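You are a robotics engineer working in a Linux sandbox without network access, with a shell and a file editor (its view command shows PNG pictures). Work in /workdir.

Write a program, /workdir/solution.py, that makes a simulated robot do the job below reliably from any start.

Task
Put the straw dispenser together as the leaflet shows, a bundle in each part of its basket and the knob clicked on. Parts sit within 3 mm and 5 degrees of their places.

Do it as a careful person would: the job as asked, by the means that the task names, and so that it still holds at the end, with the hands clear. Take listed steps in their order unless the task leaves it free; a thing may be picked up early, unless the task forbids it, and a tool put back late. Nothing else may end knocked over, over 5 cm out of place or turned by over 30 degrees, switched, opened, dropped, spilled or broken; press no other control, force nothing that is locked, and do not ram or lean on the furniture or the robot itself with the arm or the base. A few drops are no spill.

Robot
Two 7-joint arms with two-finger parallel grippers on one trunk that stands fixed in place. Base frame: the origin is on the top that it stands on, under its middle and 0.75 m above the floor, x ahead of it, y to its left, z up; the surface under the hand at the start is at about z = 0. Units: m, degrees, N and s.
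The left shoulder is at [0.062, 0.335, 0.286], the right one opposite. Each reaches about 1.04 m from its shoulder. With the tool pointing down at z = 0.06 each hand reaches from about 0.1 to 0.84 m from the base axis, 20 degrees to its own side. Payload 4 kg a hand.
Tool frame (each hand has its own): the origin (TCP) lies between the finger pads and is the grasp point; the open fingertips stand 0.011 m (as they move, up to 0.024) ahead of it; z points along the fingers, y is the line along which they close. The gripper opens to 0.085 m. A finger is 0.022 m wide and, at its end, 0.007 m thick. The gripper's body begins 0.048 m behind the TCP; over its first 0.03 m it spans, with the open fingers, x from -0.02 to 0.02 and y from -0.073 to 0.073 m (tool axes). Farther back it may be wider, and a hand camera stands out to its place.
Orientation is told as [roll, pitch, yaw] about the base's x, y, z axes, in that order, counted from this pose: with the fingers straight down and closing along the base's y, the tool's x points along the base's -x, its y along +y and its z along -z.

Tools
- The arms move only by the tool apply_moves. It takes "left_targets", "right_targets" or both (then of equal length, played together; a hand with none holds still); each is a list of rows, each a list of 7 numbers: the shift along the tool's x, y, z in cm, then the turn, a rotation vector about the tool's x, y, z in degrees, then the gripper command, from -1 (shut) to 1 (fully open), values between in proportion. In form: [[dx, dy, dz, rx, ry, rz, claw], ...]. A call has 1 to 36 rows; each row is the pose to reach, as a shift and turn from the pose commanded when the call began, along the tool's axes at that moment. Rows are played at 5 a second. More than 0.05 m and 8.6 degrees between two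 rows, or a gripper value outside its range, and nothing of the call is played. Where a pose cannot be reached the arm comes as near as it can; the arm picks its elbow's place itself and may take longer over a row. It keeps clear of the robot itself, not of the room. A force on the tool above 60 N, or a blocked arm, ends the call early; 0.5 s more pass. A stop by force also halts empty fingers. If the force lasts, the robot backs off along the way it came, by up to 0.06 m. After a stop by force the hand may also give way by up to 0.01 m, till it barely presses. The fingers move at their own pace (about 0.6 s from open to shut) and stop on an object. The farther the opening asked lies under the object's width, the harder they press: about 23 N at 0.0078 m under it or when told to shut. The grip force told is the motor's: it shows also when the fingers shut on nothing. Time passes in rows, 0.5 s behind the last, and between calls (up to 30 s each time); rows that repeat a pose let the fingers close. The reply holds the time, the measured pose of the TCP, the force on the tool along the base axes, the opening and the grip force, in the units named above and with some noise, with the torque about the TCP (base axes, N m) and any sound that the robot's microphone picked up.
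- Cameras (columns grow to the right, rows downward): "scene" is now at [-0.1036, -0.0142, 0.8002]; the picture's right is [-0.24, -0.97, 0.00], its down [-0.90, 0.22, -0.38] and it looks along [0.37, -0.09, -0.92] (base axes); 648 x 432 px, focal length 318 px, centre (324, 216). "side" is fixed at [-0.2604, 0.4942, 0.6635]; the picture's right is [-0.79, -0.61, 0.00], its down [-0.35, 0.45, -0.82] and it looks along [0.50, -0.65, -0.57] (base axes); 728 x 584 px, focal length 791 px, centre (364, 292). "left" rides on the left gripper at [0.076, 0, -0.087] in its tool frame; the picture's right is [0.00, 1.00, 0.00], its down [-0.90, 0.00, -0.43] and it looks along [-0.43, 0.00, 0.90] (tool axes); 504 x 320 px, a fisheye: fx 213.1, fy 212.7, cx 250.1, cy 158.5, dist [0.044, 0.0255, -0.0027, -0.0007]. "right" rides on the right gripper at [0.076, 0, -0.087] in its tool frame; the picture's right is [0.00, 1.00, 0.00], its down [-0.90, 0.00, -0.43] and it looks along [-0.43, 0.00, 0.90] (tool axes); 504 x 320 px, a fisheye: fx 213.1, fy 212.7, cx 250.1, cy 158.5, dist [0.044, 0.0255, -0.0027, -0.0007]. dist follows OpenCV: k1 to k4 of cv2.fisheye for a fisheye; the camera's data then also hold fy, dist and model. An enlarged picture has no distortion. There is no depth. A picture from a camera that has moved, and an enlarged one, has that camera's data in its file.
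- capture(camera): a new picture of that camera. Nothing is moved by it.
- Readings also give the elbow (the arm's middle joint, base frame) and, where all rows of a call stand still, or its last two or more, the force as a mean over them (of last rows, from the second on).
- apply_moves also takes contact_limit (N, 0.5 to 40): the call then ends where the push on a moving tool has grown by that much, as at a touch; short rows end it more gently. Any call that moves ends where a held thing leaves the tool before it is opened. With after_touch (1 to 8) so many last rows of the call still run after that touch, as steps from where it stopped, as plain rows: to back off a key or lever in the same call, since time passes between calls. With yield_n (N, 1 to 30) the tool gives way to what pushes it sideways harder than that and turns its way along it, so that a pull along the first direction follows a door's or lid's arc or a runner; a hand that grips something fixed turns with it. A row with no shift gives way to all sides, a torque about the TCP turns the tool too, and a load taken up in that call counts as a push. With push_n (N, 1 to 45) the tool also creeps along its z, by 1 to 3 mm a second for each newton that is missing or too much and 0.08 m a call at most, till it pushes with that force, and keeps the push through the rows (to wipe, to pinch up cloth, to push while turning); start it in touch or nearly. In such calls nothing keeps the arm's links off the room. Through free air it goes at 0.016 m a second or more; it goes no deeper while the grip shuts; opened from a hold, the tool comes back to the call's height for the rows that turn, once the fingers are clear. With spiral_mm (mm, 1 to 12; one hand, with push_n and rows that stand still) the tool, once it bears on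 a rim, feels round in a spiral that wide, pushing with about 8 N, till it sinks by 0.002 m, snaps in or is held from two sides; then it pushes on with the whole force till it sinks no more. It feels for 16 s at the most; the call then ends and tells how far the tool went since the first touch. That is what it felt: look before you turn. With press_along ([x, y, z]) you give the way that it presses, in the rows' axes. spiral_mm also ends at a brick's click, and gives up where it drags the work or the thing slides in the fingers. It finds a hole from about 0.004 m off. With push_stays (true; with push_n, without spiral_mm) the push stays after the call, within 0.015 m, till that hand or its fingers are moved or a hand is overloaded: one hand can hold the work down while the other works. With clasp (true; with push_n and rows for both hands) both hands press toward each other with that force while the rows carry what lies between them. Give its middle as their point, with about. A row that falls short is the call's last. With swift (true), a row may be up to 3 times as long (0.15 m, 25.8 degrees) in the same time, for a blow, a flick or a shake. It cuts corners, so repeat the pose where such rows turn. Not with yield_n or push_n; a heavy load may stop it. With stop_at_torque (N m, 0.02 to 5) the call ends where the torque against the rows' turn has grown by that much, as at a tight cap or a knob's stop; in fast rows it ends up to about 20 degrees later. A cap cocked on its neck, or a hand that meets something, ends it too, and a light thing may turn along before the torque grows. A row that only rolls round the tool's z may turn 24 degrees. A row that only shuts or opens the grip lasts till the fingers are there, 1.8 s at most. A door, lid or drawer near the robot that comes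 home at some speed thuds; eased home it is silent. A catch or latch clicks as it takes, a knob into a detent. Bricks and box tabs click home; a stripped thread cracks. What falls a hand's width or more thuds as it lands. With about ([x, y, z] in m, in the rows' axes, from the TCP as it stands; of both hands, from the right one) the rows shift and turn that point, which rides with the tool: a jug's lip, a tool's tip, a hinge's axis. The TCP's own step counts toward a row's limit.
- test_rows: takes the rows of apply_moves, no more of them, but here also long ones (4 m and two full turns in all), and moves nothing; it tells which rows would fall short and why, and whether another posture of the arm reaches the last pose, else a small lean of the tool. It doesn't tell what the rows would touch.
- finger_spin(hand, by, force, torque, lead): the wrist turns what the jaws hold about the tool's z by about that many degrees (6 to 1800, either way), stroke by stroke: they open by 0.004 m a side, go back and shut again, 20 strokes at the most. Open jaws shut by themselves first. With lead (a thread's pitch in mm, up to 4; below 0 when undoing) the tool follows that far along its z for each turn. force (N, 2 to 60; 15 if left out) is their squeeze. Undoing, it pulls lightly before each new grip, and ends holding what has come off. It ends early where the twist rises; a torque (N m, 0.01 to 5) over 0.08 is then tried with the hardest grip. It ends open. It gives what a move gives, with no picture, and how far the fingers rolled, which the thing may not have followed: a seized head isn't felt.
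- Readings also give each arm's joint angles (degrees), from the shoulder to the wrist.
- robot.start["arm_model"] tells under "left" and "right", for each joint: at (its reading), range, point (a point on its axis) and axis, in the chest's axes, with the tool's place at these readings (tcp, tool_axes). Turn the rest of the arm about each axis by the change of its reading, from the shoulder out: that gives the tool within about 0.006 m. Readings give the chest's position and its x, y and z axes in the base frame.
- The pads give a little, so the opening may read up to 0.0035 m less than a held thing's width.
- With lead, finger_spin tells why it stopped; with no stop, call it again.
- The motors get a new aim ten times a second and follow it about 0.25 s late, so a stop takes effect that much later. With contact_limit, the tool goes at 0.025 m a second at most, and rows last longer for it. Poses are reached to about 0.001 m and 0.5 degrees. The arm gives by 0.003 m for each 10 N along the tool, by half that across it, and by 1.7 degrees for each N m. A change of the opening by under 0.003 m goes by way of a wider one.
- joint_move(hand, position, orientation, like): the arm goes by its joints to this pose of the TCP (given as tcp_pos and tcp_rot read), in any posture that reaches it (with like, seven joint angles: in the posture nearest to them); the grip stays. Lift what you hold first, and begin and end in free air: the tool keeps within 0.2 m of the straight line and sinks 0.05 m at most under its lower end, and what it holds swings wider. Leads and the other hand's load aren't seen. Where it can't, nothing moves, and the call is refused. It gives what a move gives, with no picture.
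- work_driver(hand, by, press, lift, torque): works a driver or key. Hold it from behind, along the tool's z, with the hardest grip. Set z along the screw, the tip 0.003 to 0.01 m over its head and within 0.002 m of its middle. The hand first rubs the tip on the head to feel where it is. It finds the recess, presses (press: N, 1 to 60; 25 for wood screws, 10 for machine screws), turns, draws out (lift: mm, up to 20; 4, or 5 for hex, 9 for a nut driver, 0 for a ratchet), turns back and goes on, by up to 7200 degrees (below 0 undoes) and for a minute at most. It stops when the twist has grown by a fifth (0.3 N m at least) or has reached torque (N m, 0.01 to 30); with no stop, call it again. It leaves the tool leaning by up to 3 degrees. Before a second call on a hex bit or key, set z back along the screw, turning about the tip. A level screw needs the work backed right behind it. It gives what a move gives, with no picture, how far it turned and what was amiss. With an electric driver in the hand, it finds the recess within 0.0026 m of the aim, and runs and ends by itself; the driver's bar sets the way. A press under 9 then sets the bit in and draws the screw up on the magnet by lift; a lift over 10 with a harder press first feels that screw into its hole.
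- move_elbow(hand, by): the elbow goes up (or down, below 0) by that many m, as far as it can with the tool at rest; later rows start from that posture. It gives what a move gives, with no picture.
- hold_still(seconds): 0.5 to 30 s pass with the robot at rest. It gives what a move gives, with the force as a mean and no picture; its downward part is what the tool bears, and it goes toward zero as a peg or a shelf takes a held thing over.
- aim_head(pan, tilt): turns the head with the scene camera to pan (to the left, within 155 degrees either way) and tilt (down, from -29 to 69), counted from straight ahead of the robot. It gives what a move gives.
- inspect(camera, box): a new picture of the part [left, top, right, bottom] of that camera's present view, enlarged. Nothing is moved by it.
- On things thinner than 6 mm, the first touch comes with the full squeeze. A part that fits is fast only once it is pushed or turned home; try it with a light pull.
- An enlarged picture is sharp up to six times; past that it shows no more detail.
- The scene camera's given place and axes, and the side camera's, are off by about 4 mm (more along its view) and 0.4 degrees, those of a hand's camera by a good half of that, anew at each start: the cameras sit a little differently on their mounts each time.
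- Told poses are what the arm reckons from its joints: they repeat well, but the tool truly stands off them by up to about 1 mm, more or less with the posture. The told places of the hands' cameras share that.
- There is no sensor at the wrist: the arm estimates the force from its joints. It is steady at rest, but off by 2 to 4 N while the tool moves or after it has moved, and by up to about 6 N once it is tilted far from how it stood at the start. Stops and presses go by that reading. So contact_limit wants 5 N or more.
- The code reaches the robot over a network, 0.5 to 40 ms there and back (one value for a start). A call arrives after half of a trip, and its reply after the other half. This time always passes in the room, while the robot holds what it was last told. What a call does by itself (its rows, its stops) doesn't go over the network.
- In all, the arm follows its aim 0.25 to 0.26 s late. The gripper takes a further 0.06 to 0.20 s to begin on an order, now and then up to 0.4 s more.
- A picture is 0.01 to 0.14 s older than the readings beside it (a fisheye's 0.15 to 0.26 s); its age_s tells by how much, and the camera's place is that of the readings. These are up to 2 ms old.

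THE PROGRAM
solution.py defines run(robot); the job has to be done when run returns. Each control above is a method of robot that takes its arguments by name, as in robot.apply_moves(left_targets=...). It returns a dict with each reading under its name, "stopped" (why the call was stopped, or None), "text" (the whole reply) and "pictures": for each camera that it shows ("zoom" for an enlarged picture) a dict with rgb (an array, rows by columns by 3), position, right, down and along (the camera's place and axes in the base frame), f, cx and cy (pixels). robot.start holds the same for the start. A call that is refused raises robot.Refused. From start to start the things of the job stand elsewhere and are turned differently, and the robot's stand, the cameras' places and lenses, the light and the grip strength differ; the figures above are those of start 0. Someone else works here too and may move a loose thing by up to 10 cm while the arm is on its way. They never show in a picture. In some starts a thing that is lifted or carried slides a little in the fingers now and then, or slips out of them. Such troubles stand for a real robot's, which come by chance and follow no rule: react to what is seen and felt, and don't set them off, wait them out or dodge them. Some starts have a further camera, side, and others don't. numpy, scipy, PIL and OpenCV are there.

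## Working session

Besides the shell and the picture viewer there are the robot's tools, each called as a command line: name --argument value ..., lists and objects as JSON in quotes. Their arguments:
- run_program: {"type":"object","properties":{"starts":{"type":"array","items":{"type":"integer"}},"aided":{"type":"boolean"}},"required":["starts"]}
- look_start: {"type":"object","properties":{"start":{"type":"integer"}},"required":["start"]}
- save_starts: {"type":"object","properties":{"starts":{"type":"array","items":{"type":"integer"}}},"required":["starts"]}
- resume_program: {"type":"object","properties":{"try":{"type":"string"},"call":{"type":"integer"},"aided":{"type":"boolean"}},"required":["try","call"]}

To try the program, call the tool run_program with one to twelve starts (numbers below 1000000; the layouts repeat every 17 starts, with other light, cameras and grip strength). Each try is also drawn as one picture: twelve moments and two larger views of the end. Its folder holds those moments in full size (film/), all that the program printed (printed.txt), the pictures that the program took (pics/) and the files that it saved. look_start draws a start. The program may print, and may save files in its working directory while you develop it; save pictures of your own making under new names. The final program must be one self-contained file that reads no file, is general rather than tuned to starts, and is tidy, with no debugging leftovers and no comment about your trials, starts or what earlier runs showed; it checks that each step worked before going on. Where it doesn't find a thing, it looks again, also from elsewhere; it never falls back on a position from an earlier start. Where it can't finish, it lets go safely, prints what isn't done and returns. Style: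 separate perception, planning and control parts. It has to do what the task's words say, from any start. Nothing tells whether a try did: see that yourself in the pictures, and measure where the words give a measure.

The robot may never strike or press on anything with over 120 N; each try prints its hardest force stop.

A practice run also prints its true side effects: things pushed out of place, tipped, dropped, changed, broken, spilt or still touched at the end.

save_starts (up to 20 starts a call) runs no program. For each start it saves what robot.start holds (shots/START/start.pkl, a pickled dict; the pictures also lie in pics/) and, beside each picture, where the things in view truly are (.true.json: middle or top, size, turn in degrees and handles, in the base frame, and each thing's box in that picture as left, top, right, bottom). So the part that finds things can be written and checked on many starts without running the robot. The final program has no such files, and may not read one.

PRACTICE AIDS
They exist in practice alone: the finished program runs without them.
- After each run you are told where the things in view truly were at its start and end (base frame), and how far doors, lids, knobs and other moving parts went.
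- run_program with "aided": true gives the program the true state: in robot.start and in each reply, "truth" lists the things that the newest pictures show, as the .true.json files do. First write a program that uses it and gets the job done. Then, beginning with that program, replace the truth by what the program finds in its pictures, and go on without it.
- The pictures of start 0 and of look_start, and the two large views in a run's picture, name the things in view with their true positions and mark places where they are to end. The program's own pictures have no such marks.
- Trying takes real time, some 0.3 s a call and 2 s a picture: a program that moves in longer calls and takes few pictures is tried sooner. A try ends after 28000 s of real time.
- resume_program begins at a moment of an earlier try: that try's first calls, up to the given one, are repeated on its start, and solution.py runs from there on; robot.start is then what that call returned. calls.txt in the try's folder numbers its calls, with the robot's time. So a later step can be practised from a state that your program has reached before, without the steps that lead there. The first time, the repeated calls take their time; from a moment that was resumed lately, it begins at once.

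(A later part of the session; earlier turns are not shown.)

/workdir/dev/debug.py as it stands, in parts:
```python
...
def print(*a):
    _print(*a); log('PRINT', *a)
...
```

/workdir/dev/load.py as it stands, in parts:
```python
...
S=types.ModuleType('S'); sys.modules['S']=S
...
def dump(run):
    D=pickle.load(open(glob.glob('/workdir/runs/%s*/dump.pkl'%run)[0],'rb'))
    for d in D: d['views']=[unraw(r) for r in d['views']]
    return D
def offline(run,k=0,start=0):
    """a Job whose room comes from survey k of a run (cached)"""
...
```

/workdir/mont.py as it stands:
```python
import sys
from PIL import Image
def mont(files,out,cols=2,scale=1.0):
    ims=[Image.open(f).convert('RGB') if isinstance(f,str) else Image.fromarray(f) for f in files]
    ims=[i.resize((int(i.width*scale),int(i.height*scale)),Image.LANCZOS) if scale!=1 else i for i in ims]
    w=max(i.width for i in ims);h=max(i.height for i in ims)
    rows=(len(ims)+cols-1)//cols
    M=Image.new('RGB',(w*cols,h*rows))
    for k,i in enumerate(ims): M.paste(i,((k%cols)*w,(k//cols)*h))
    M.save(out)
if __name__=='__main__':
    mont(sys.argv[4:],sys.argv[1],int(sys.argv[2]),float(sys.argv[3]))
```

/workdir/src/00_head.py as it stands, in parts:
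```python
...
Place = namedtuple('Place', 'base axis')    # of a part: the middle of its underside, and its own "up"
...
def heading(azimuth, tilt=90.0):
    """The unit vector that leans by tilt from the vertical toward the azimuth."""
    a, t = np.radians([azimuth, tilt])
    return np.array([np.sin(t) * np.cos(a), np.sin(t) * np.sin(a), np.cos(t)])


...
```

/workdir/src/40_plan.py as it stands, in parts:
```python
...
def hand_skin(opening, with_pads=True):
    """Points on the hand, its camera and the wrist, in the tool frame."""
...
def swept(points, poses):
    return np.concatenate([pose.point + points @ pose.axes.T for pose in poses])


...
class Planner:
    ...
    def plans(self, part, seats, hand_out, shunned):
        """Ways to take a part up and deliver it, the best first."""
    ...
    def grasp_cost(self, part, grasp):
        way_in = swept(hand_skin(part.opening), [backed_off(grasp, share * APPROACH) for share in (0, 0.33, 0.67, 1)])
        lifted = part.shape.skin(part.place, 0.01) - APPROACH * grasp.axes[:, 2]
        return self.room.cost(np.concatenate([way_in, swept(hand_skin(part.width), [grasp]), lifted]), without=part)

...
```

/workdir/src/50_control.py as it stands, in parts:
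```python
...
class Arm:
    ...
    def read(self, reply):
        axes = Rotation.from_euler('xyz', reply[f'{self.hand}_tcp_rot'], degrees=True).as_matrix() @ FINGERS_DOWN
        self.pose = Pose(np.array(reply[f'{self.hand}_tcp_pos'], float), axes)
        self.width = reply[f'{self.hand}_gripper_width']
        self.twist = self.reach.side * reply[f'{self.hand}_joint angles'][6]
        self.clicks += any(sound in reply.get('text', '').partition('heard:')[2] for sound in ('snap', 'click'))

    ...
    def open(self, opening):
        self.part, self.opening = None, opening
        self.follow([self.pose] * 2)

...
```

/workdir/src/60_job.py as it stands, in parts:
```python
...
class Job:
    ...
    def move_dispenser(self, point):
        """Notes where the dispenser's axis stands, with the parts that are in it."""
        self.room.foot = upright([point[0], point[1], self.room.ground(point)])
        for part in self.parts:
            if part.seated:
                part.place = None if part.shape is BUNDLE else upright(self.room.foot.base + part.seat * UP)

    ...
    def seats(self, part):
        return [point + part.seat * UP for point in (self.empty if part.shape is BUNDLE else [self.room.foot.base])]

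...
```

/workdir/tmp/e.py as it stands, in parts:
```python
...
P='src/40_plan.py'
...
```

```bash
cd /workdir && grep -v "^ *[0-9]* *[0-9]* *[0-9]* *[0-9]* survey" runs/016_start20/log.txt | awk '$1>=215' | cut -c1-175 | head -120
```

```text
 216 112  42  413 dispenser_is_there rim [360.4 -186.4 125.0] tilt 0.0 (err [0.4 -0.4 58.0] tilt 0) 0.32 moved [-1.2 -0.3 0.0]
 216 113  42  414 held basket [361.5 -186.5 217.3] tilt 0.1 (err [0.5 0.5 -0.7] tilt 1) 0.66 moved [0.7 0.0 5.0] 0.0
 223 116  42  428     apply r [361.6 -187.9 249.1] F [-0.5, 0.0, -0.7] w 6.0 q [7, 8, -20, 109, 3, 63, -88] 
 227 117  42  439     apply r [362.1 -187.0 210.5] F [0.8, 0.2, 0.1] w 6.0 q [8, 12, -20, 114, 4, 55, -90] 
 232 118  42  448     apply r [361.6 -188.1 170.0] F [-0.8, 0.2, -0.1] w 6.0 q [9, 15, -19, 118, 6, 47, -91] 
 233 119  42  451     apply r [362.1 -187.5 169.4] F [-0.8, -0.7, 0.3] w 6.0 q [9, 16, -19, 118, 6, 47, -91] stopped in row 3 (right hand): touch; the commanded pose now lies 
 240 127  43  463 pin basket [361.5 -184.9 87.2] tilt 0.0 (err [0.5 1.1 -0.8] tilt 0) 0.66 2
 240 127  43  463 dividers 110 0.74 [111.0]
 240 127  43  463 CHECK basket True
 246 133  44  473 pin bundle [378.3 157.0 58.0] tilt 0.0 (err [1.3 -0.0 -1.0] tilt 0) 0.51 2
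 246 134  48  482 plan bundle 1 right direct tilt 0 twist -18 slant 0 cost 0.00 to [369.9 -176.1 152.4]
 255 136  48  489 pick bundle [378.1 157.8 59.0] tilt 0.0 (err [1.1 0.8 0.0] tilt 0) 0.52 moved [-0.2 0.8 0.0]
 259 138  48  494     apply r [377.9 157.4 122.5] F [0.4, -1.1, -0.9] w 34.0 q [36, 54, -45, 70, 38, 71, -6] 
 264 142  48  499 grip bundle 1 16.0
 270 146  49  511 sight_dispenser rim [360.9 -185.5 124.2] tilt 0.0 (err [-0.1 0.5 57.2] tilt 0) 0.83 moved [-0.6 0.1 -0.8]
 270 146  49  511 dividers 110 0.66 [111.0]
 270 147  49  512 held bundle [303.7 -234.6 122.7] tilt 0.5 (err [0.7 1.4 -0.3] tilt 1) 0.63 moved [-0.5 -0.5 1.8] 0.0
 273 150  50  520 dispenser_is_there rim [360.7 -185.7 125.0] tilt 0.0 (err [-0.3 0.3 58.0] tilt 0) 0.48 moved [-0.2 -0.2 0.0]
 273 151  50  521 held bundle [369.0 -175.4 234.7] tilt 0.2 (err [-0.0 0.6 -0.3] tilt 0) 0.62 moved [-0.4 0.4 0.5] 0.0
 281 155  50  532     apply r [370.6 -175.3 235.8] F [-0.7, 0.3, -0.4] w 16.0 q [-19, 19, -57, 108, 17, 63, 0] 
 286 156  50  540     apply r [370.4 -174.8 187.6] F [0.5, -0.6, -0.8] w 16.0 q [-14, 23, -54, 113, 23, 56, -6] 
 289 157  50  547     apply r [370.7 -175.6 152.4] F [1.2, 0.1, -0.1] w 16.0 q [-11, 27, -51, 116, 27, 50, -10] 
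 294 162  50  556 sight_dispenser rim [361.0 -185.3 125.5] tilt 0.0 (err [-0.0 0.7 58.5] tilt 0) 0.79 moved [-0.7 -0.1 0.5]
 294 162  50  556 dividers 110 0.72 [111.0]
 294 162  50  556 ends [0.9 -0.4 -0.4] 0.47
 294 162  50  556 CHECK bundle 1 True
 300 164  50  563     joint r [249.6 -579.8 400.4] F [0.3, -0.3, -1.3] w 28.0 q [-65, 0, -12, 89, 0, 91, 34] 
 305 170  51  574 pin bundle [377.2 261.8 57.6] tilt 0.0 (err [-0.8 0.8 -1.4] tilt 0) 0.47 2
 305 171  55  583 plan bundle 2 left direct tilt 0 twist 77 slant 0 cost 0.00 to [348.2 -183.1 152.4]
 314 173  55  591 pick bundle [377.0 260.8 59.0] tilt 0.0 (err [-1.0 -0.2 0.0] tilt 0) 0.54 moved [-0.2 -1.0 0.0]
 319 175  55  596     apply l [377.3 261.4 122.3] F [0.9, 0.1, 3.3] w 34.4 q [-12, 22, -31, 123, 18, 39, 59] 
 323 179  55  603 grip bundle 2 16.4
 329 182  55  614     apply l [398.9 -111.7 257.8] F [1.7, -0.3, -0.4] w 0.0 q [33, 42, -41, 63, 26, 83, 50] heard: thud stopped in row 17 (left hand): the held thing left the
 329 182  55  614 PRINT bundle 2: the bundle 2 slipped out of the fingers.
 334 184  55  622     joint l [269.5 500.1 400.1] F [0.9, -1.6, 1.0] w 0.0 q [-33, -6, 5, 95, 0, 91, 54] 
 354 199  56  660     joint l [270.0 500.1 400.0] F [1.2, -1.5, 0.3] w 0.0 q [-41, -6, -1, 95, 0, 91, -85] 
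 378 209  62  707 sight_dispenser rim [361.6 -185.9 125.3] tilt 0.0 (err [0.6 0.1 58.3] tilt 0) 0.72 moved [-0.3 -0.0 0.3]
 378 209  62  707 dividers 111 0.76 [111.0]
 378 209  62  707 ends [1.2 -0.6 0.1] 0.52
 378 209  62  707 CHECK bundle 2 False
 384 211  62  713     joint r [249.7 -580.1 400.0] F [0.2, 0.2, -0.4] w 28.0 q [-40, 0, 13, 90, 0, 91, -90] 
 393 218  63  728 pin bundle [392.7 -47.9 6.9] tilt 89.4 (err [0.7 1.1 -1.1] tilt 90) 0.52 2
 393 219  67  737 plan bundle 2 left direct tilt 1 twist 43 slant 90 cost 0.00 to [361.1 -178.8 225.5]
 403 222  67  746 pick bundle [391.9 -49.3 8.4] tilt 89.4 (err [-0.1 -0.3 0.4] tilt 90) 0.72 moved [-0.9 -1.4 -0.0]
 408 224  67  751     apply l [391.6 -7.3 28.6] F [1.4, 0.4, 1.3] w 34.0 q [13, 60, -57, 99, 60, 58, -3] 
 412 228  67  757 grip bundle 2 16.4
 417 232  68  768 sight_dispenser rim [365.1 -191.4 127.8] tilt 0.0 (err [4.1 -5.4 60.8] tilt 0) 0.16 moved [-0.2 0.1 2.8]
 423 245  69  786 sight_dispenser rim [366.0 -191.2 123.6] tilt 0.0 (err [5.0 -5.2 56.6] tilt 0) 0.17 moved [1.6 0.8 -1.4]
 428 258  70  803 sight_dispenser rim [364.6 -190.9 124.7] tilt 0.0 (err [3.6 -4.9 57.7] tilt 0) 0.20 moved [-0.0 0.2 -0.3]
 431 268  71  819 PRINT bundle 2: the dispenser is not to be seen from close by.
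 431 268  71  819 PRINT While withdrawing: the left hand finds no way to put it down.
 436 269  71  829     apply l [449.4 -186.0 110.8] F [0.9, -1.4, 2.3] w 16.0 q [34, 67, -61, 52, 54, 83, 22] 
 440 270  71  836     apply l [449.5 -187.2 65.3] F [0.8, -0.6, -0.9] w 16.0 q [34, 71, -60, 54, 56, 79, 21] stopped in row 14 (left hand): touch; the commanded pose now lies 
 441 271  71  838     apply l [449.4 -187.0 65.7] F [0.8, -0.5, 0.5] w 34.0 q [34, 71, -60, 54, 56, 79, 21] heard: thud
 453 276  71  856     joint l [269.2 499.8 399.8] F [0.4, -0.6, 0.4] w 48.9 q [-38, -6, 1, 95, 0, 91, 46] 
 472 290  71  891     joint l [269.1 500.2 400.5] F [1.6, -0.2, -0.8] w 48.9 q [-41, -6, -1, 95, 0, 91, -86] 
 495 300  79  933 sight_dispenser rim [359.3 -185.1 124.7] tilt 0.0 (err [0.3 0.9 57.7] tilt 0) 0.79 moved [-0.2 0.2 -0.3]
 495 300  79  933 dividers 111 0.63 [111.0]
 495 300  79  933 ends [1.3 -0.5 -1.5] 0.51
 495 300  79  933 CHECK bundle 2 False
 502 306  80  943 pin bundle [377.4 208.9 58.6] tilt 0.0 (err [0.4 -0.1 -0.4] tilt 0) 0.50 2
 502 307  84  951 plan bundle 2 right direct tilt 0 twist 90 slant 0 cost 0.00 to [364.0 -197.3 152.4]
 514 310  84  960 pick bundle [378.7 208.6 59.0] tilt 0.0 (err [1.7 -0.4 0.0] tilt 0) 0.49 moved [1.3 -0.3 0.0]
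 518 312  84  964     apply r [378.4 208.8 122.9] F [-0.7, 0.7, -0.8] w 34.0 q [54, 53, -12, 58, 10, 70, -95] 
 522 316  84  969 grip bundle 2 16.4
 527 320  84  978 sight_dispenser rim [360.1 -185.6 124.8] tilt 0.0 (err [1.1 0.4 57.8] tilt 0) 0.74 moved [-0.3 -0.0 -0.2]
 527 320  84  978 dividers 111 0.72 [111.0]
 527 320  84  978 ends [1.4 -0.7 1.2] 0.52
 527 321  84  979 held bundle [323.6 -119.0 127.1] tilt 1.2 (err [0.6 -1.0 2.1] tilt 1) 0.64 moved [-0.4 0.5 -1.9] 1.0
 531 324  85  986 dispenser_is_there rim [359.4 -185.4 125.0] tilt 0.0 (err [0.4 0.6 58.0] tilt 0) 0.49 moved [-0.7 0.2 0.0]
 531 325  85  987 held bundle [365.5 -199.6 240.2] tilt 2.1 (err [0.5 -2.6 5.2] tilt 1) 0.61 moved [-0.2 -0.5 -4.9] 1.9
 539 329  85  999     apply r [362.9 -193.0 227.4] F [-0.5, 0.7, -2.3] w 16.4 q [26, 9, 0, 112, 3, 59, -104] 
 544 330  85 1006     apply r [362.8 -193.2 178.2] F [1.0, -0.3, -0.1] w 16.4 q [27, 13, 0, 118, 4, 49, -105] 
 546 331  85 1011     apply r [362.6 -193.2 153.2] F [-0.1, 0.5, 0.1] w 16.4 q [27, 16, 0, 120, 5, 44, -105] 
 551 336  85 1018 sight_dispenser rim [360.2 -185.7 124.9] tilt 0.0 (err [1.2 0.3 57.9] tilt 0) 0.74 moved [-0.3 -0.2 -0.1]
 551 336  85 1018 dividers 111 0.67 [111.0]
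 551 336  85 1018 ends [-0.8 0.9 -2.3] 0.50
 551 336  85 1018 ends [1.2 -0.3 1.1] 0.54
 551 336  85 1018 CHECK bundle 2 True
 555 342  86 1025 pin bundle [443.7 -222.4 9.1] tilt 88.8 (err [0.7 -0.4 1.1] tilt 90) 0.77 2
 564 344  88 1034     joint r [249.4 -579.9 400.2] F [-0.3, -0.4, -1.3] w 28.0 q [-38, -1, 15, 90, 0, 90, -89] 
 564 345 101 1054 plan bundle 3 right staged tilt 44 twist 13 slant 45 cost 1.07 to [195.9 260.8 111.3]
 581 346 101 1062 PRINT bundle 3: the right arm did not get where it should (out of reach).
 585 348 101 1076 PRINT While withdrawing: the right arm did not get where it should (out of reach).
 591 350 101 1081     joint r [249.8 -580.5 400.1] F [0.1, 0.4, 0.0] w 50.0 q [-48, 0, 5, 90, 0, 90, -52] 
 607 362 101 1100 ELBOW off left [217.7 -21.2 -111.4] [0.3271, 0.159, 0.563]
 613 365 101 1106     joint l [269.9 499.5 399.9] F [2.9, -1.4, 0.6] w 34.0 q [-40, -6, -1, 95, 0, 91, 61] 
 644 378 110 1142 pin bundle [443.7 -221.5 7.1] tilt 89.2 (err [0.7 0.5 -0.9] tilt 90) 0.79 2
 654 380 112 1151     joint r [249.8 -580.4 399.7] F [0.1, 0.3, -0.1] w 50.0 q [-79, 1, -26, 89, 0, 90, 91] 
 654 381 123 1167 plan bundle 3 right staged tilt 22 twist -59 slant 105 cost 0.24 to [282.4 -60.6 33.0]
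 670 384 123 1173 pick bundle [443.3 -221.4 8.7] tilt 89.2 (err [0.3 0.6 0.7] tilt 90) 0.62 moved [-0.4 0.1 0.1]
 675 386 123 1176     apply r [443.4 -257.5 32.9] F [-0.3, -1.5, -0.1] w 34.0 q [-6, 54, -38, 95, 38, 68, 33] 
 679 390 123 1180 grip bundle 3 15.5
 686 394 124 1190 held bundle [299.1 -30.2 42.3] tilt 93.0 (err [0.1 0.8 0.3] tilt 91) 0.74 moved [-0.7 -0.2 -2.7] 3.0
 691 396 124 1194     apply r [283.2 -59.5 34.3] F [0.6, -1.1, 4.6] w 15.5 q [31, 48, -34, 106, 30, 55, -21] 
 702 400 124 1202     joint r [249.2 -580.2 400.2] F [1.3, 1.0, -1.2] w 34.4 q [-45, 0, 8, 90, 0, 91, -8] 
 708 406 125 1211 pin bundle [305.5 -33.1 10.1] tilt 89.7 (err [-1.5 0.9 2.1] tilt 90) 0.63 2
 708 407 127 1214 plan bundle 3 left direct tilt 0 twist -120 slant 90 cost 0.02 to [327.4 -183.6 225.5]
 718 410 127 1221 pick bundle [307.0 -32.9 8.2] tilt 89.7 (err [0.0 1.1 0.2] tilt 90) 0.67 moved [1.5 0.2 -0.0]
 722 412 127 1225     apply l [286.5 -69.1 28.3] F [-0.7, 0.0, 1.3] w 34.0 q [58, 42, -2, 104, 2, 34, -122] 
 726 416 127 1229 grip bundle 3 16.4
 731 420 127 1235 sight_dispenser rim [366.2 -180.4 126.9] tilt 0.0 (err [7.2 5.6 59.9] tilt 0) 0.17 moved [-0.4 0.0 1.9]
 736 433 128 1249 sight_dispenser rim [365.6 -181.1 128.2] tilt 0.0 (err [6.6 4.9 61.2] tilt 0) 0.18 moved [-1.0 0.7 3.2]
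 742 446 129 1262 sight_dispenser rim [368.0 -183.1 126.0] tilt 0.0 (err [9.0 2.9 59.0] tilt 0) 0.14 moved [0.7 -0.9 1.0]
 744 456 130 1271 PRINT bundle 3: the dispenser is not to be seen from close by.
 744 456 130 1271 PRINT While withdrawing: the left hand finds no way to put it down.
 750 457 130 1277     apply l [288.7 -104.7 109.6] F [0.5, 0.4, 2.0] w 16.0 q [54, 38, -13, 93, 10, 50, -91] 
 754 458 130 1282     apply l [289.9 -105.8 32.5] F [1.1, -1.3, 2.3] w 16.0 q [55, 45, -11, 96, 12, 40, -92] 
 755 459 130 1283     apply l [288.8 -106.4 25.4] F [1.3, -0.7, 1.2] w 16.0 q [56, 46, -10, 97, 12, 38, -93] stopped in row 4 (left hand): touch; the commanded pose now lies o
 768 465 130 1294     joint l [269.7 499.5 399.6] F [1.9, -0.3, 0.2] w 48.9 q [-36, -6, 3, 95, 0, 91, -86] 
 785 479 131 1315     joint l [269.8 500.1 399.4] F [0.8, -1.9, 1.7] w 48.9 q [-34, -6, 5, 95, 0, 91, 90] 
 798 484 131 1327 ELBOW off right [286.6 -56.3 -131.3] [0.363, -0.3738, 0.5749]
 807 487 137 1341 ELBOW off right [180.1 -253.2 -182.5] [0.3179, -0.5702, 0.517]
 807 488 137 1342 sight_dispenser rim [359.0 -185.0 125.0] tilt 0.0 (err [0.0 1.0 58.0] tilt 0) 0.78 moved [-0.5 -0.1 -0.0]
 807 488 137 1342 dividers 112 0.61 [111.0]
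 807 488 137 1342 ends [-1.4 1.4 2.2] 0.50
 807 488 137 1342 ends [1.4 -0.4 -1.2] 0.53
 807 488 137 1342 CHECK bundle 3 False
 816 490 137 1350     joint r [250.1 -580.3 399.9] F [-0.2, 1.4, -0.7] w 34.4 q [-59, 0, -6, 89, 0, 91, 31] 
 823 497 138 1359 pin bundle [327.3 -90.6 8.1] tilt 89.5 (err [0.3 1.4 0.1] tilt 90) 0.83 2
```

View /workdir/runs/016_start20/film.png

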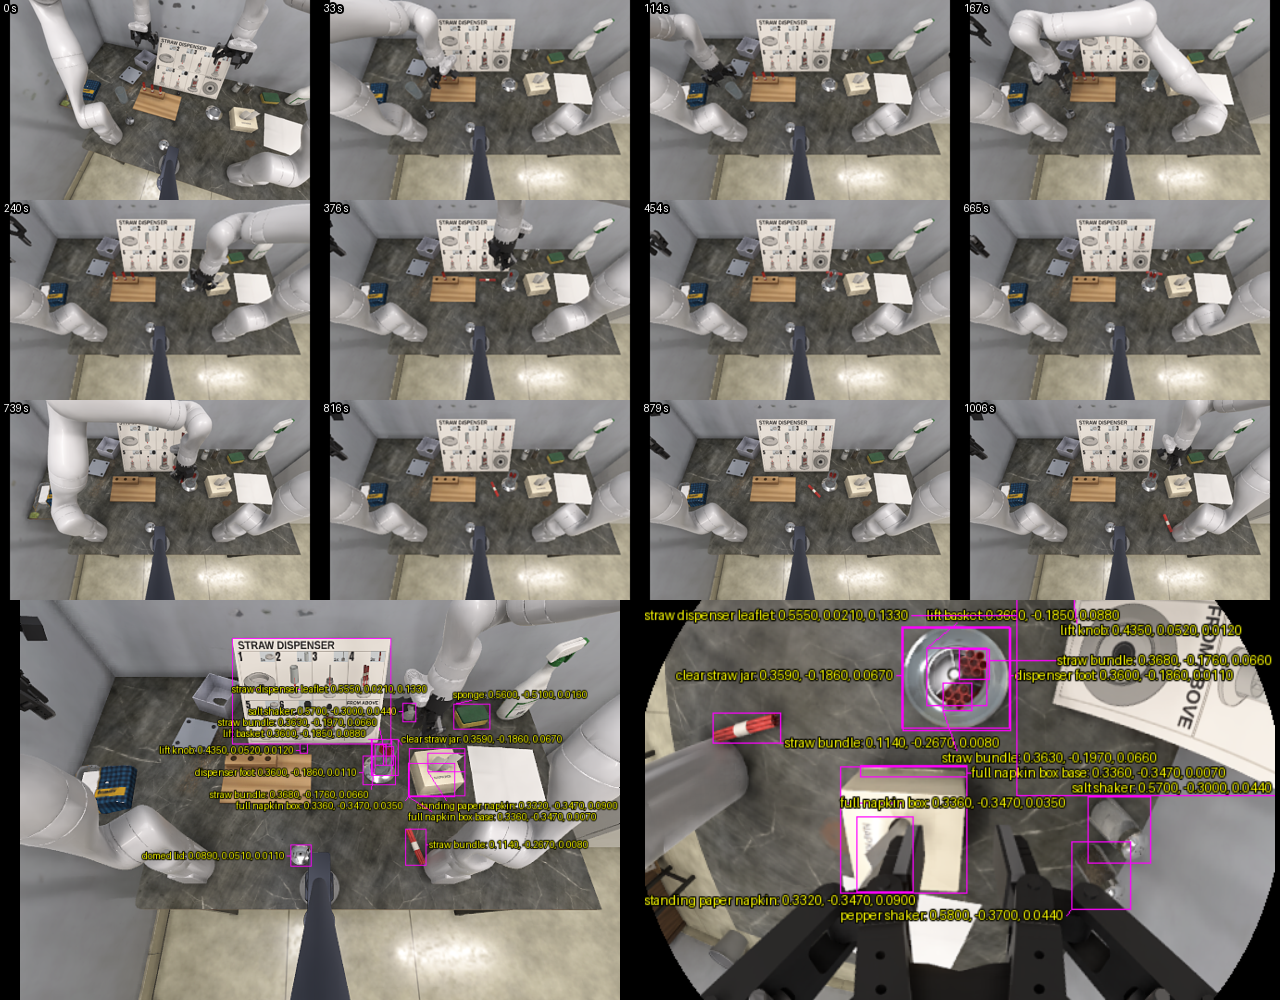

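```bash
cd /workdir && grep -v "^ *[0-9]* *[0-9]* *[0-9]* *[0-9]* survey" runs/016_start31/log.txt | awk '$1>=250' | grep -vE "dividers|ends \[|joint |dispenser_is" | cut -c1-165 | head -100
```

```text
 252 145  44  470 sight_dispenser rim [316.2 -154.0 124.8] tilt 0.0 (err [-0.8 -0.0 57.8] tilt 0) 0.80 moved [-0.2 0.0 -0.2]
 252 145  44  470 CHECK bundle 1 True
 262 153  45  486 pin bundle [357.6 264.8 59.5] tilt 0.0 (err [-0.4 -0.2 0.5] tilt 0) 0.45 2
 262 154  50  496 plan bundle 2 left direct tilt 0 twist 77 slant 0 cost 0.00 to [303.2 -152.5 152.4]
 272 156  50  503 pick bundle [358.5 264.5 59.0] tilt 0.0 (err [0.5 -0.5 0.0] tilt 0) 0.52 moved [0.9 -0.3 0.0]
 277 158  50  507     apply l [358.2 263.9 123.2] F [2.1, -0.7, -1.1] w 34.6 q [-12, 20, -31, 126, 17, 37, 60] 
 281 162  50  512 grip bundle 2 16.3
 288 166  50  524 sight_dispenser rim [316.9 -154.1 124.8] tilt 0.0 (err [-0.1 -0.1 57.8] tilt 0) 0.76 moved [-0.2 0.0 -0.2]
 288 167  50  526 held bundle [354.0 -87.4 125.2] tilt 0.2 (err [0.0 -0.4 -0.8] tilt 1) 0.57 moved [-0.5 -0.4 0.6] 0.0
 292 169  51  532     apply l [340.1 -163.6 298.7] F [-0.9, -1.5, -0.2] w 0.0 q [49, 40, -26, 54, 16, 89, -8] heard: thud stopped in row 14 (left hand): the held thi
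 292 169  51  532 PRINT bundle 2: the bundle 2 slipped out of the fingers.
 336 194  56  621 sight_dispenser rim [315.3 -153.9 125.4] tilt 0.0 (err [-1.7 0.1 58.4] tilt 0) 0.78 moved [-0.2 0.0 0.4]
 336 194  57  621 CHECK bundle 2 False
 352 203  57  648 pin bundle [455.1 -185.0 9.8] tilt 89.5 (err [-0.9 0.0 1.8] tilt 90) 0.73 2
 352 204  60  656 plan bundle 2 left direct tilt 1 twist -6 slant 90 cost 0.32 to [276.5 -152.5 225.5]
 361 207  60  665 pick bundle [455.6 -184.9 8.4] tilt 89.5 (err [-0.4 0.1 0.4] tilt 90) 0.81 moved [0.5 0.1 -0.0]
 366 209  60  670     apply l [427.8 -153.8 34.3] F [-1.2, -2.1, -1.8] w 33.9 q [48, 57, -10, 68, 10, 57, -11] 
 370 213  60  676 grip bundle 2 13.1
 375 217  60  687 sight_dispenser rim [320.8 -157.8 126.3] tilt 0.0 (err [3.8 -3.8 59.3] tilt 0) 0.10 moved [0.1 0.2 1.3]
 377 220  61  692     apply l [321.5 -41.5 200.1] F [0.4, -0.2, -2.1] w 0.0 q [47, 26, -12, 94, 6, 61, -16] heard: thud stopped in row 5 (left hand): the held thing 
 377 220  61  692 PRINT bundle 2: the bundle 2 slipped out of the fingers.
 420 245  66  764 sight_dispenser rim [316.2 -153.6 125.4] tilt 0.0 (err [-0.8 0.4 58.4] tilt 0) 0.73 moved [-0.1 -0.1 0.4]
 420 245  66  764 CHECK bundle 2 False
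 432 253  67  783 pin bundle [375.9 -36.4 8.9] tilt 89.2 (err [0.9 -0.4 0.9] tilt 90) 0.64 2
 439 256  69  795 plan bundle 2 right direct tilt 1 twist -48 slant 90 cost 0.03 to [331.5 -182.7 225.5]
 446 259  69  805 pick bundle [374.8 -35.7 8.6] tilt 89.2 (err [-0.2 0.3 0.6] tilt 90) 0.79 moved [-1.1 0.7 -0.0]
 450 261  69  814     apply r [373.7 -77.5 29.4] F [-2.4, 0.5, 1.5] w 33.9 q [20, 42, -27, 113, 34, 34, 17] 
 455 265  69  822 grip bundle 2 16.0
 460 269  69  835 sight_dispenser rim [322.0 -154.3 123.2] tilt 0.0 (err [5.0 -0.3 56.2] tilt 0) 0.09 moved [0.8 -0.3 -1.8]
 465 282  71  856 sight_dispenser rim [322.0 -156.2 123.0] tilt 0.0 (err [5.0 -2.2 56.0] tilt 0) 0.09 moved [0.4 -1.0 -2.0]
 470 295  72  878 sight_dispenser rim [316.0 -153.9 124.3] tilt 0.0 (err [-1.0 0.1 57.3] tilt 0) 0.24 moved [-0.1 -0.3 -0.7]
 472 305  73  892 PRINT bundle 2: the dispenser is not to be seen from close by.
 472 305  73  893 PRINT While withdrawing: the right hand finds no way to put it down.
 478 306  73  906     apply r [255.6 -154.5 110.6] F [0.6, 1.8, 1.8] w 16.0 q [8, 20, -42, 134, 25, 33, 31] 
 479 307  73  908     apply r [255.4 -153.8 105.8] F [0.3, 1.1, 1.7] w 16.0 q [9, 21, -40, 135, 26, 32, 29] stopped in row 3 (right hand): touch; the commanded pose 
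 480 308  73  911     apply r [254.8 -154.0 107.5] F [-3.1, 1.6, 5.4] w 33.6 q [10, 20, -41, 135, 26, 32, 29] heard: thud
 530 336  79  994 sight_dispenser rim [317.7 -153.9 124.7] tilt 0.0 (err [-1.3 0.1 57.7] tilt 0) 0.70 moved [0.1 0.1 -0.3]
 530 336  79  994 CHECK bundle 2 False
 545 345  79 1015 pin bundle [251.5 -139.3 9.9] tilt 89.0 (err [-0.5 0.7 1.9] tilt 90) 0.65 2
 545 346  82 1020 plan bundle 2 left direct tilt 1 twist 13 slant 90 cost 0.14 to [284.9 -152.6 225.5]
 553 348  82 1025 pick bundle [252.1 -139.8 8.8] tilt 89.0 (err [0.1 0.2 0.8] tilt 90) 0.75 moved [0.6 -0.5 -0.0]
 557 350  82 1029     apply l [244.9 -99.4 29.3] F [-1.5, -2.1, 0.7] w 33.9 q [33, 61, -60, 99, 61, 60, -35] 
 561 354  82 1033 grip bundle 2 16.3
 566 358  82 1040 sight_dispenser rim [318.6 -154.2 124.9] tilt 0.0 (err [-0.4 -0.2 57.9] tilt 0) 0.32 moved [-0.3 0.2 -0.1]
 566 359  82 1042 held bundle [301.1 -124.0 218.8] tilt 89.8 (err [0.1 0.0 -0.2] tilt 91) 0.79 moved [0.1 0.1 1.2] 0.0
 566 359  83 1042 PRINT bundle 2: the left hand finds no way to put it in.
 566 359  83 1042 PRINT While withdrawing: the left hand finds no way to put it down.
 571 360  83 1048     apply l [280.1 -88.2 162.6] F [1.0, -0.7, 3.1] w 16.0 q [26, 47, -65, 93, 45, 69, -41] 
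 576 361  83 1054     apply l [279.0 -86.9 80.3] F [-0.8, 0.7, -0.5] w 16.0 q [29, 54, -59, 97, 52, 61, -45] 
 579 362  83 1059     apply l [279.9 -88.1 39.5] F [-2.0, 0.3, -0.6] w 16.0 q [30, 57, -56, 100, 57, 56, -49] stopped in row 14 (left hand): touch; the commanded pos
 627 391  88 1118 sight_dispenser rim [317.5 -153.9 124.8] tilt 0.0 (err [-0.5 0.1 57.8] tilt 0) 0.75 moved [-0.3 0.0 -0.2]
 627 391  88 1118 CHECK bundle 2 False
 640 400  88 1130 pin bundle [281.5 -90.7 35.3] tilt 54.4 (err [0.5 0.3 0.3] tilt 125) 0.59 2
 655 403  98 1151 plan bundle 2 right direct tilt 36 twist -25 slant 90 cost 0.66 to [335.5 -188.3 225.5]
 666 406  98 1159 pick bundle [280.2 -90.2 35.4] tilt 54.4 (err [-0.8 0.8 0.4] tilt 125) 0.76 moved [-1.3 0.4 -0.7]
 670 408  98 1162     apply r [289.4 -106.8 81.6] F [-1.6, 1.9, 1.5] w 33.9 q [-80, -49, -129, 114, -6, 48, 69] 
 674 412  98 1166     apply r [290.1 -107.3 81.7] F [0.9, -0.2, -0.4] w 0.0 q [-80, -49, -129, 114, -6, 48, 69] stopped in row 3 (right hand): the held thing left th
 674 412  98 1166 PRINT bundle 2: the right arm did not get where it should (stopped in row 3 (right hand): the held thing left the tool; the commanded pose is now t
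 737 440 107 1229 ELBOW off right [-134.4 199.0 -83.1] [-0.0321, -0.089, 0.6191]
 737 441 107 1230 sight_dispenser rim [317.5 -154.9 124.9] tilt 0.0 (err [-1.5 0.1 57.9] tilt 0) 0.67 moved [-0.1 0.1 -0.1]
 737 441 107 1230 CHECK bundle 2 False
 742 447 108 1237 pin bundle [357.3 213.2 58.2] tilt 0.0 (err [-0.7 0.2 -0.8] tilt 0) 0.48 2
 742 448 112 1244 plan bundle 2 right direct tilt 0 twist 77 slant 0 cost 0.00 to [322.6 -166.9 152.4]
 749 450 112 1246 pick bundle [356.9 213.1 59.0] tilt 0.0 (err [-1.1 0.1 0.0] tilt 0) 0.51 moved [-0.4 -0.1 0.0]
 753 452 112 1249     apply r [357.4 213.1 122.5] F [-0.8, 1.0, 2.7] w 33.9 q [-97, -64, -113, 59, -56, 85, -46] 
 757 456 112 1253 grip bundle 2 16.0
 762 460 112 1259 sight_dispenser rim [317.6 -154.6 124.8] tilt 0.0 (err [-1.4 0.4 57.8] tilt 0) 0.70 moved [-0.2 0.1 -0.2]
 762 461 112 1261 held bundle [260.2 -106.4 125.3] tilt 0.4 (err [-0.8 0.6 0.3] tilt 1) 0.63 moved [0.4 0.3 -0.2] 0.0
 766 465 113 1266 held bundle [322.5 -169.0 238.0] tilt 1.9 (err [-0.5 -1.0 3.0] tilt 1) 0.63 moved [0.0 0.5 -3.1] 1.9
 774 469 113 1275     apply r [321.7 -163.2 232.1] F [-2.1, 1.5, 3.6] w 16.0 q [-84, -35, -82, 114, -35, 74, -46] 
 778 470 113 1282     apply r [320.7 -162.4 182.4] F [-0.1, 2.2, 0.9] w 16.0 q [-88, -38, -88, 120, -40, 67, -42] 
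 781 471 113 1286     apply r [321.0 -162.5 152.4] F [0.6, 0.8, 2.1] w 16.0 q [-92, -40, -93, 122, -44, 63, -38] 
 786 476 113 1292 sight_dispenser rim [317.5 -155.2 125.1] tilt 0.0 (err [-1.5 -0.2 58.1] tilt 0) 0.67 moved [-0.2 -0.1 0.1]
 786 476 113 1292 CHECK bundle 2 True
 801 485 114 1308 pin bundle [279.9 -90.0 33.1] tilt 58.3 (err [-1.1 0.0 1.1] tilt 120) 0.67 2
 801 486 132 1337 plan bundle 3 left direct tilt 43 twist -69 slant 90 cost 1.01 to [278.6 -153.7 225.5]
 825 489 132 1343 pick bundle [280.6 -89.1 32.5] tilt 58.3 (err [-0.4 0.9 0.5] tilt 120) 0.66 moved [0.8 0.9 -1.0]
 830 491 132 1347     apply l [303.6 -102.9 74.8] F [-0.4, -1.2, -1.3] w 33.9 q [4, 55, -50, 118, -18, 6, -127] 
 834 495 132 1351 PRINT bundle 3: the fingers did not close on the bundle 3.
 902 528 141 1424 pin bundle [278.0 -91.4 32.1] tilt 60.2 (err [0.0 -0.4 2.1] tilt 117) 0.62 2
 902 529 154 1447 plan bundle 3 left direct tilt 41 twist 76 slant 90 cost 1.06 to [278.6 -153.7 225.5]
 922 532 154 1454 pick bundle [276.8 -90.2 30.9] tilt 60.2 (err [-1.2 0.8 0.9] tilt 117) 0.51 moved [-1.2 1.2 -1.3]
 926 534 154 1458     apply l [276.5 -118.6 72.3] F [0.6, 0.8, 0.0] w 33.9 q [63, 50, -36, 114, 91, 65, 73] 
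 931 538 154 1462 PRINT bundle 3: the fingers did not close on the bundle 3.
 991 569 169 1542 pin bundle [278.4 -90.5 29.8] tilt 62.2 (err [-0.6 -0.5 0.8] tilt 116) 0.58 2
 991 570 182 1566 plan bundle 3 left direct tilt 40 twist 82 slant 90 cost 1.42 to [278.6 -153.7 225.5]
1009 572 182 1570 Traceback (most recent call last):
  File "solution.py", line 1755, in run
    try: Job(Spy(robot)).run()
         ~~~~~~~~~~~~~~~~~~~^^
  File "solution.py", line 1320, in run
    if not self.complete(part):
           ~~~~~~~~~~~~~^^^^^^
  File "solution.py", line 1337, in complete
    self.fetch(part, shunned)
    ~~~~~~~~~~^^^^^^^^^^^^^^^
  File "solution.py", line 1557, in fetch
    self.pick(self.arms[plan.hand], part, plan.grasp)
    ~~~~~~~~~^^^^^^^^^^^^^^^^^^^^^^^^^^^^^^^^^^^^^^^^
  File "solution.py", line 1579, in pick
```

```bash
cd /workdir && grep -B12 -A32 "PRINT knob" runs/016_start34/log.txt | grep -vE "dividers|ends \[|joint " | cut -c1-165; echo; grep -B8 -A1 "PRINT lid" runs/016_start29/log.txt | cut -c1-165;  grep -A14 "pin lid" runs/016_start29/log.txt | grep -E "pin|plan|pick|grip|held" | cut -c1-165
```

```text
 524 308  89  914 held lid [324.6 -219.2 195.4] tilt 0.4 (err [0.6 -0.2 -0.6] tilt 0) 0.62 moved [0.0 0.2 -0.5] 0.0
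 530 310  89  924     apply l [323.9 -219.3 157.3] F [0.9, 0.5, 0.7] w 54.9 q [42, 60, -61, 60, 50, 84, 58] 
 532 311  89  929     apply l [323.9 -219.1 147.3] F [0.1, 0.0, 1.8] w 54.9 q [41, 61, -61, 61, 50, 82, 59] stopped in row 8 (left hand): touch; the commanded pose n
 539 319  90  941 pin lid [323.8 -218.9 131.5] tilt 0.0 (err [-0.2 0.1 0.5] tilt 0) 0.73 2
 539 319  90  941 CHECK lid True
 555 328  91  961 pin knob [251.8 28.4 18.9] tilt 0.0 (err [-0.2 -0.6 -1.1] tilt 0) 0.84 2
 555 329  92  965 plan knob right direct tilt 15 twist 21 slant 15 cost 0.02 to [324.3 -224.1 182.0]
 561 331  92  969 pick knob [252.1 29.0 19.2] tilt 0.0 (err [0.1 0.0 -0.8] tilt 0) 0.87 moved [0.3 0.7 -0.2]
 565 333  92  974     apply r [256.5 31.5 38.5] F [1.9, -0.2, 3.2] w 42.1 q [32, 52, -41, 98, 28, 56, -53] 
 569 337  92  979 grip knob 23.7
 573 340  92  985     apply r [254.2 -140.1 161.3] F [1.0, 1.7, 0.6] w 0.0 q [3, 17, -48, 125, 15, 49, -47] stopped in row 8 (right hand): the held thing left the to
 573 340  92  985 PRINT knob: the knob slipped out of the fingers.
 608 361  93 1021 ELBOW off right [210.9 -76.1 -71.4] [0.2861, -0.395, 0.6349]
 612 363  93 1026 ELBOW off right [293.2 -51.8 -137.2] [0.3689, -0.37, 0.569]
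 612 364  98 1032 survey foot [324.5 -220.3 11.0] tilt 0.0 (err [-0.5 -1.3 0.0] tilt 0) 0.36
 612 364  98 1032 survey jar [324.5 -220.3 67.0] tilt 0.0 (err [-0.5 -1.3 0.0] tilt 0) 0.25
 612 364  98 1032 survey basket [324.5 -220.3 88.0] tilt 0.0 (err [0.5 -1.3 0.0] tilt 0) 0.19
 612 364  98 1032 survey lid [324.5 -220.3 130.8] tilt 0.0 (err [0.5 -1.3 -0.2] tilt 0) 0.38
 612 364  98 1032 survey knob [283.2 -108.0 8.8] tilt 89.2 (err [0.2 0.0 -3.2] tilt 90) 0.44
 620 366  98 1037 ELBOW off right [215.6 -268.8 -189.7] [0.2829, -0.603, 0.5171]
 621 370  98 1042 pin knob [314.1 -214.4 171.4] tilt 0.0 (err [31.1 -106.4 159.4] tilt 90) 0.23 2
 621 370  98 1042 CHECK knob False
 639 379  99 1061 pin knob [283.6 -107.3 10.1] tilt 90.2 (err [0.6 0.7 -1.9] tilt 90) 0.70 2
 646 385 100 1070 pin knob [283.7 -107.4 11.3] tilt 90.9 (err [0.7 0.6 -0.7] tilt 90) 0.64 4
 646 386 101 1072 plan knob left direct tilt 1 twist -95 slant 90 cost 0.00 to [328.8 -204.2 163.0]
 653 388 101 1077 pick knob [284.0 -107.1 12.1] tilt 90.9 (err [1.0 0.9 0.1] tilt 90) 0.74 moved [0.3 0.3 0.0]
 657 390 101 1081     apply l [284.6 -107.4 28.0] F [0.8, 0.7, 0.9] w 41.6 q [43, 50, -33, 96, 37, 45, -123] 
 661 394 102 1085 grip knob 23.7
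 666 398 102 1092 sight_dispenser lid [324.4 -218.9 131.4] tilt 0.0 (err [0.4 0.1 0.4] tilt 0) 0.67 moved [-0.1 0.1 0.6]
 666 399 102 1094 held knob [251.9 -245.3 173.5] tilt 89.8 (err [0.9 0.7 -1.5] tilt 89) 0.65 moved [-0.4 0.4 -0.1] 0.0
 675 402 102 1105 ELBOW off left [104.1 274.2 -312.3] [0.4631, 0.4051, 0.1909]
 675 403 103 1106 dispenser_is_there lid [326.4 -215.8 130.8] tilt 0.0 (err [2.4 3.2 -0.2] tilt 0) 0.49 moved [2.0 3.1 0.0]
 685 408 103 1120 sight_dispenser lid [324.1 -219.0 130.9] tilt 0.0 (err [0.1 0.0 -0.1] tilt 0) 0.71 moved [-0.2 0.2 0.0]
 685 409 103 1121 held knob [286.8 -151.9 173.8] tilt 89.8 (err [0.8 0.1 -1.2] tilt 89) 0.61 moved [-0.3 0.0 -0.3] 0.0
 695 414 103 1135 dispenser_is_there lid [324.0 -216.4 130.8] tilt 0.0 (err [0.0 2.6 -0.2] tilt 0) 0.48 moved [-0.1 2.6 0.0]
 695 415 103 1136 held knob [325.8 -218.9 195.6] tilt 0.2 (err [-0.2 -0.9 -0.4] tilt 3) 0.56 moved [-0.3 1.2 -0.6] 0.0
 701 419 103 1144     apply l [328.1 -203.5 162.4] F [1.3, 0.9, 3.3] w 23.7 q [-9, 108, -84, 107, 17, 7, -88] heard: snap stopped in row 11 (left hand): touch; the c
 717 429 104 1159 pin knob [324.4 -219.5 162.8] tilt 0.0 (err [0.4 -0.5 -1.2] tilt 0) 0.82 2
 717 429 104 1159 CHECK knob True
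 717 429 104 1159 PRINT The dispenser is together.

 385 232  59  702 ends [-0.3 -1.8 0.6] 0.55
 385 232  59  702 ends [1.0 -0.5 1.5] 0.60
 385 232  59  702 ends [0.3 1.6 2.6] 0.60
 385 232  59  702 CHECK bundle 3 True
 390 238  60  711 pin lid [374.4 44.2 19.9] tilt 0.0 (err [1.4 2.2 0.9] tilt 0) 0.83 2
 390 239  60  712 plan lid right direct tilt 0 twist 81 slant 0 cost 0.00 to [207.7 -69.7 146.9]
 394 241  60  716 pick lid [373.9 43.6 18.8] tilt 0.0 (err [0.9 1.6 -0.2] tilt 0) 0.79 moved [-0.5 -0.5 0.0]
 399 243  60  721     apply r [373.6 43.8 34.4] F [0.5, 1.2, 1.6] w 74.4 q [25, 52, -41, 96, 44, 49, -116] 
 403 247  60  725 PRINT lid: the fingers did not close on the lid.
 413 251  60  737     joint r [249.8 -579.9 400.2] F [0.5, 0.9, 0.4] w 14.8 q [-50, 0, 3, 90, 0, 91, -90] 
 390 238  60  711 pin lid [374.4 44.2 19.9] tilt 0.0 (err [1.4 2.2 0.9] tilt 0) 0.83 2
 390 239  60  712 plan lid right direct tilt 0 twist 81 slant 0 cost 0.00 to [207.7 -69.7 146.9]
 394 241  60  716 pick lid [373.9 43.6 18.8] tilt 0.0 (err [0.9 1.6 -0.2] tilt 0) 0.79 moved [-0.5 -0.5 0.0]
 461 279  65  808 pin lid [325.3 100.6 19.3] tilt 0.0 (err [1.3 0.6 0.3] tilt 0) 0.80 2
 461 280  65  810 plan lid right direct tilt 0 twist 44 slant 0 cost 0.00 to [208.2 -71.2 146.9]
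 469 283  66  821 pick lid [324.6 101.6 18.8] tilt 0.0 (err [0.6 1.6 -0.2] tilt 0) 0.73 moved [-0.7 1.0 0.0]
 478 289  66  834 grip lid 54.4
 484 294  67  852 held lid [136.5 -97.6 175.2] tilt 0.9 (err [0.5 0.4 -0.8] tilt 1) 0.59 moved [0.5 0.4 -0.7] 0.0
 487 298  67  861 held lid [207.3 -69.7 194.9] tilt 0.5 (err [0.3 0.3 -1.1] tilt 0) 0.66 moved [-0.8 -0.2 0.7] 0.9
 504 311  68  901 pin lid [208.2 -69.1 131.1] tilt 0.0 (err [0.2 1.9 0.1] tilt 0) 0.72 2
 508 317  69  912 pin knob [205.8 60.2 12.2] tilt 120.7 (err [0.8 2.2 -0.8] tilt 120) 0.70 2
 514 323  70  923 pin knob [205.7 59.8 12.2] tilt 120.7 (err [0.7 1.8 -0.8] tilt 120) 0.69 4
 514 324  86  955 plan knob right direct tilt 34 twist 124 slant 90 cost 0.33 to [227.3 -81.3 163.0]
 538 327  86  963 pick knob [205.8 59.9 13.2] tilt 120.7 (err [0.8 1.9 0.2] tilt 120) 0.80 moved [0.1 0.1 0.0]
 545 331  86  973 grip knob 23.6
 550 336  87  984 held knob [135.8 -42.5 166.3] tilt 90.6 (err [0.8 0.5 -0.7] tilt 90) 0.66 moved [-1.0 0.1 0.6] 0.0
 562 345  88 1010 held knob [169.9 -135.8 166.7] tilt 90.1 (err [0.9 1.2 -1.3] tilt 89) 0.66 moved [0.2 1.1 -0.2] 0.0
```

```bash
cd /workdir && ls runs/016_start20/; grep -nE "^ *(34[4-9]|350)\b" runs/016_start20/calls.txt | cut -c1-260; grep -h "test " runs/016_start*/log.txt | cut -c1-300 | head -8; grep -rh -m1 -A12 "test_rows" runs/00*/printed.txt 2>/dev/null | head -30 | cut -c1-400
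```

```text
calls.txt
dump.pkl
film
film.png
log.txt
pics
printed.txt
solution.py
344:344 563.6 s joint_move
345:345 576.5 s test_rows
346:346 581.0 s apply_moves
347:347 583.7 s apply_moves
348:348 585.0 s apply_moves
349:349 588.1 s apply_moves
350:350 590.7 s joint_move
```

```bash
cd /workdir && cat > tmp/t8.py <<'E'
exec(open('/workdir/dev/load.py').read())
D=dump('016_start20'); print([(i,d['call']) for i,d in enumerate(D) if d['tag']=='survey'])
k=2
job=offline('016_start20',k); P=job.planner; R=job.room
for p in job.parts[:4]: p.seated=True
job.move_dispenser(np.array([0.360,-0.1857,0]))
part=job.parts[4]
d=[d for d in D if d['tag']=='pin' and d['call']==342][0]; part.place=S.Place(*d['place']); print(part.place)
job.empty=[R.foot.base+0.013*S.heading(171)]
pl=next(P.plans(part,job.seats(part),'right',[])); print(pl.hand,pl.direct,pl.grasp.point,pl.grasp.axes[:,2],pl.grasp.axes[:,0],P.grasp_cost(part,pl.grasp))
import matplotlib; matplotlib.use('Agg'); import matplotlib.pyplot as plt
plt.figure(figsize=(9,8)); plt.imshow(job.H.T,origin='lower',extent=(-.085,.535,-.425,.475)); plt.colorbar()
pts=S.swept(S.hand_skin(part.opening),[pl.grasp]); pts=pts[pts[:,2]<0.15]; plt.scatter(pts[:,0],pts[:,1],c=pts[:,2],s=2,cmap='autumn'); plt.savefig('tmp/a.png',dpi=80)
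print([t for t in D[0]['truth'] if 'napkin' in t['name']])
E
python3 tmp/t8.py
```

```text
[(0, 36), (26, 206), (33, 297), (43, 372), (52, 485), (59, 575), (65, 626)]
Place(base=array([ 0.45, -0.17,  0.01]), axis=array([-0.17, -0.99,  0.02]))
left True [ 0.44 -0.26  0.03] [-0.   -0.02 -1.  ] [ 0.17  0.99 -0.02] 0.007656250000000004Traceback (most recent call last):
  File "/workdir/tmp/t8.py", line 11, in <module>
    import matplotlib; matplotlib.use('Agg'); import matplotlib.pyplot as plt
    ^^^^^^^^^^^^^^^^^
ModuleNotFoundError: No module named 'matplotlib'
```

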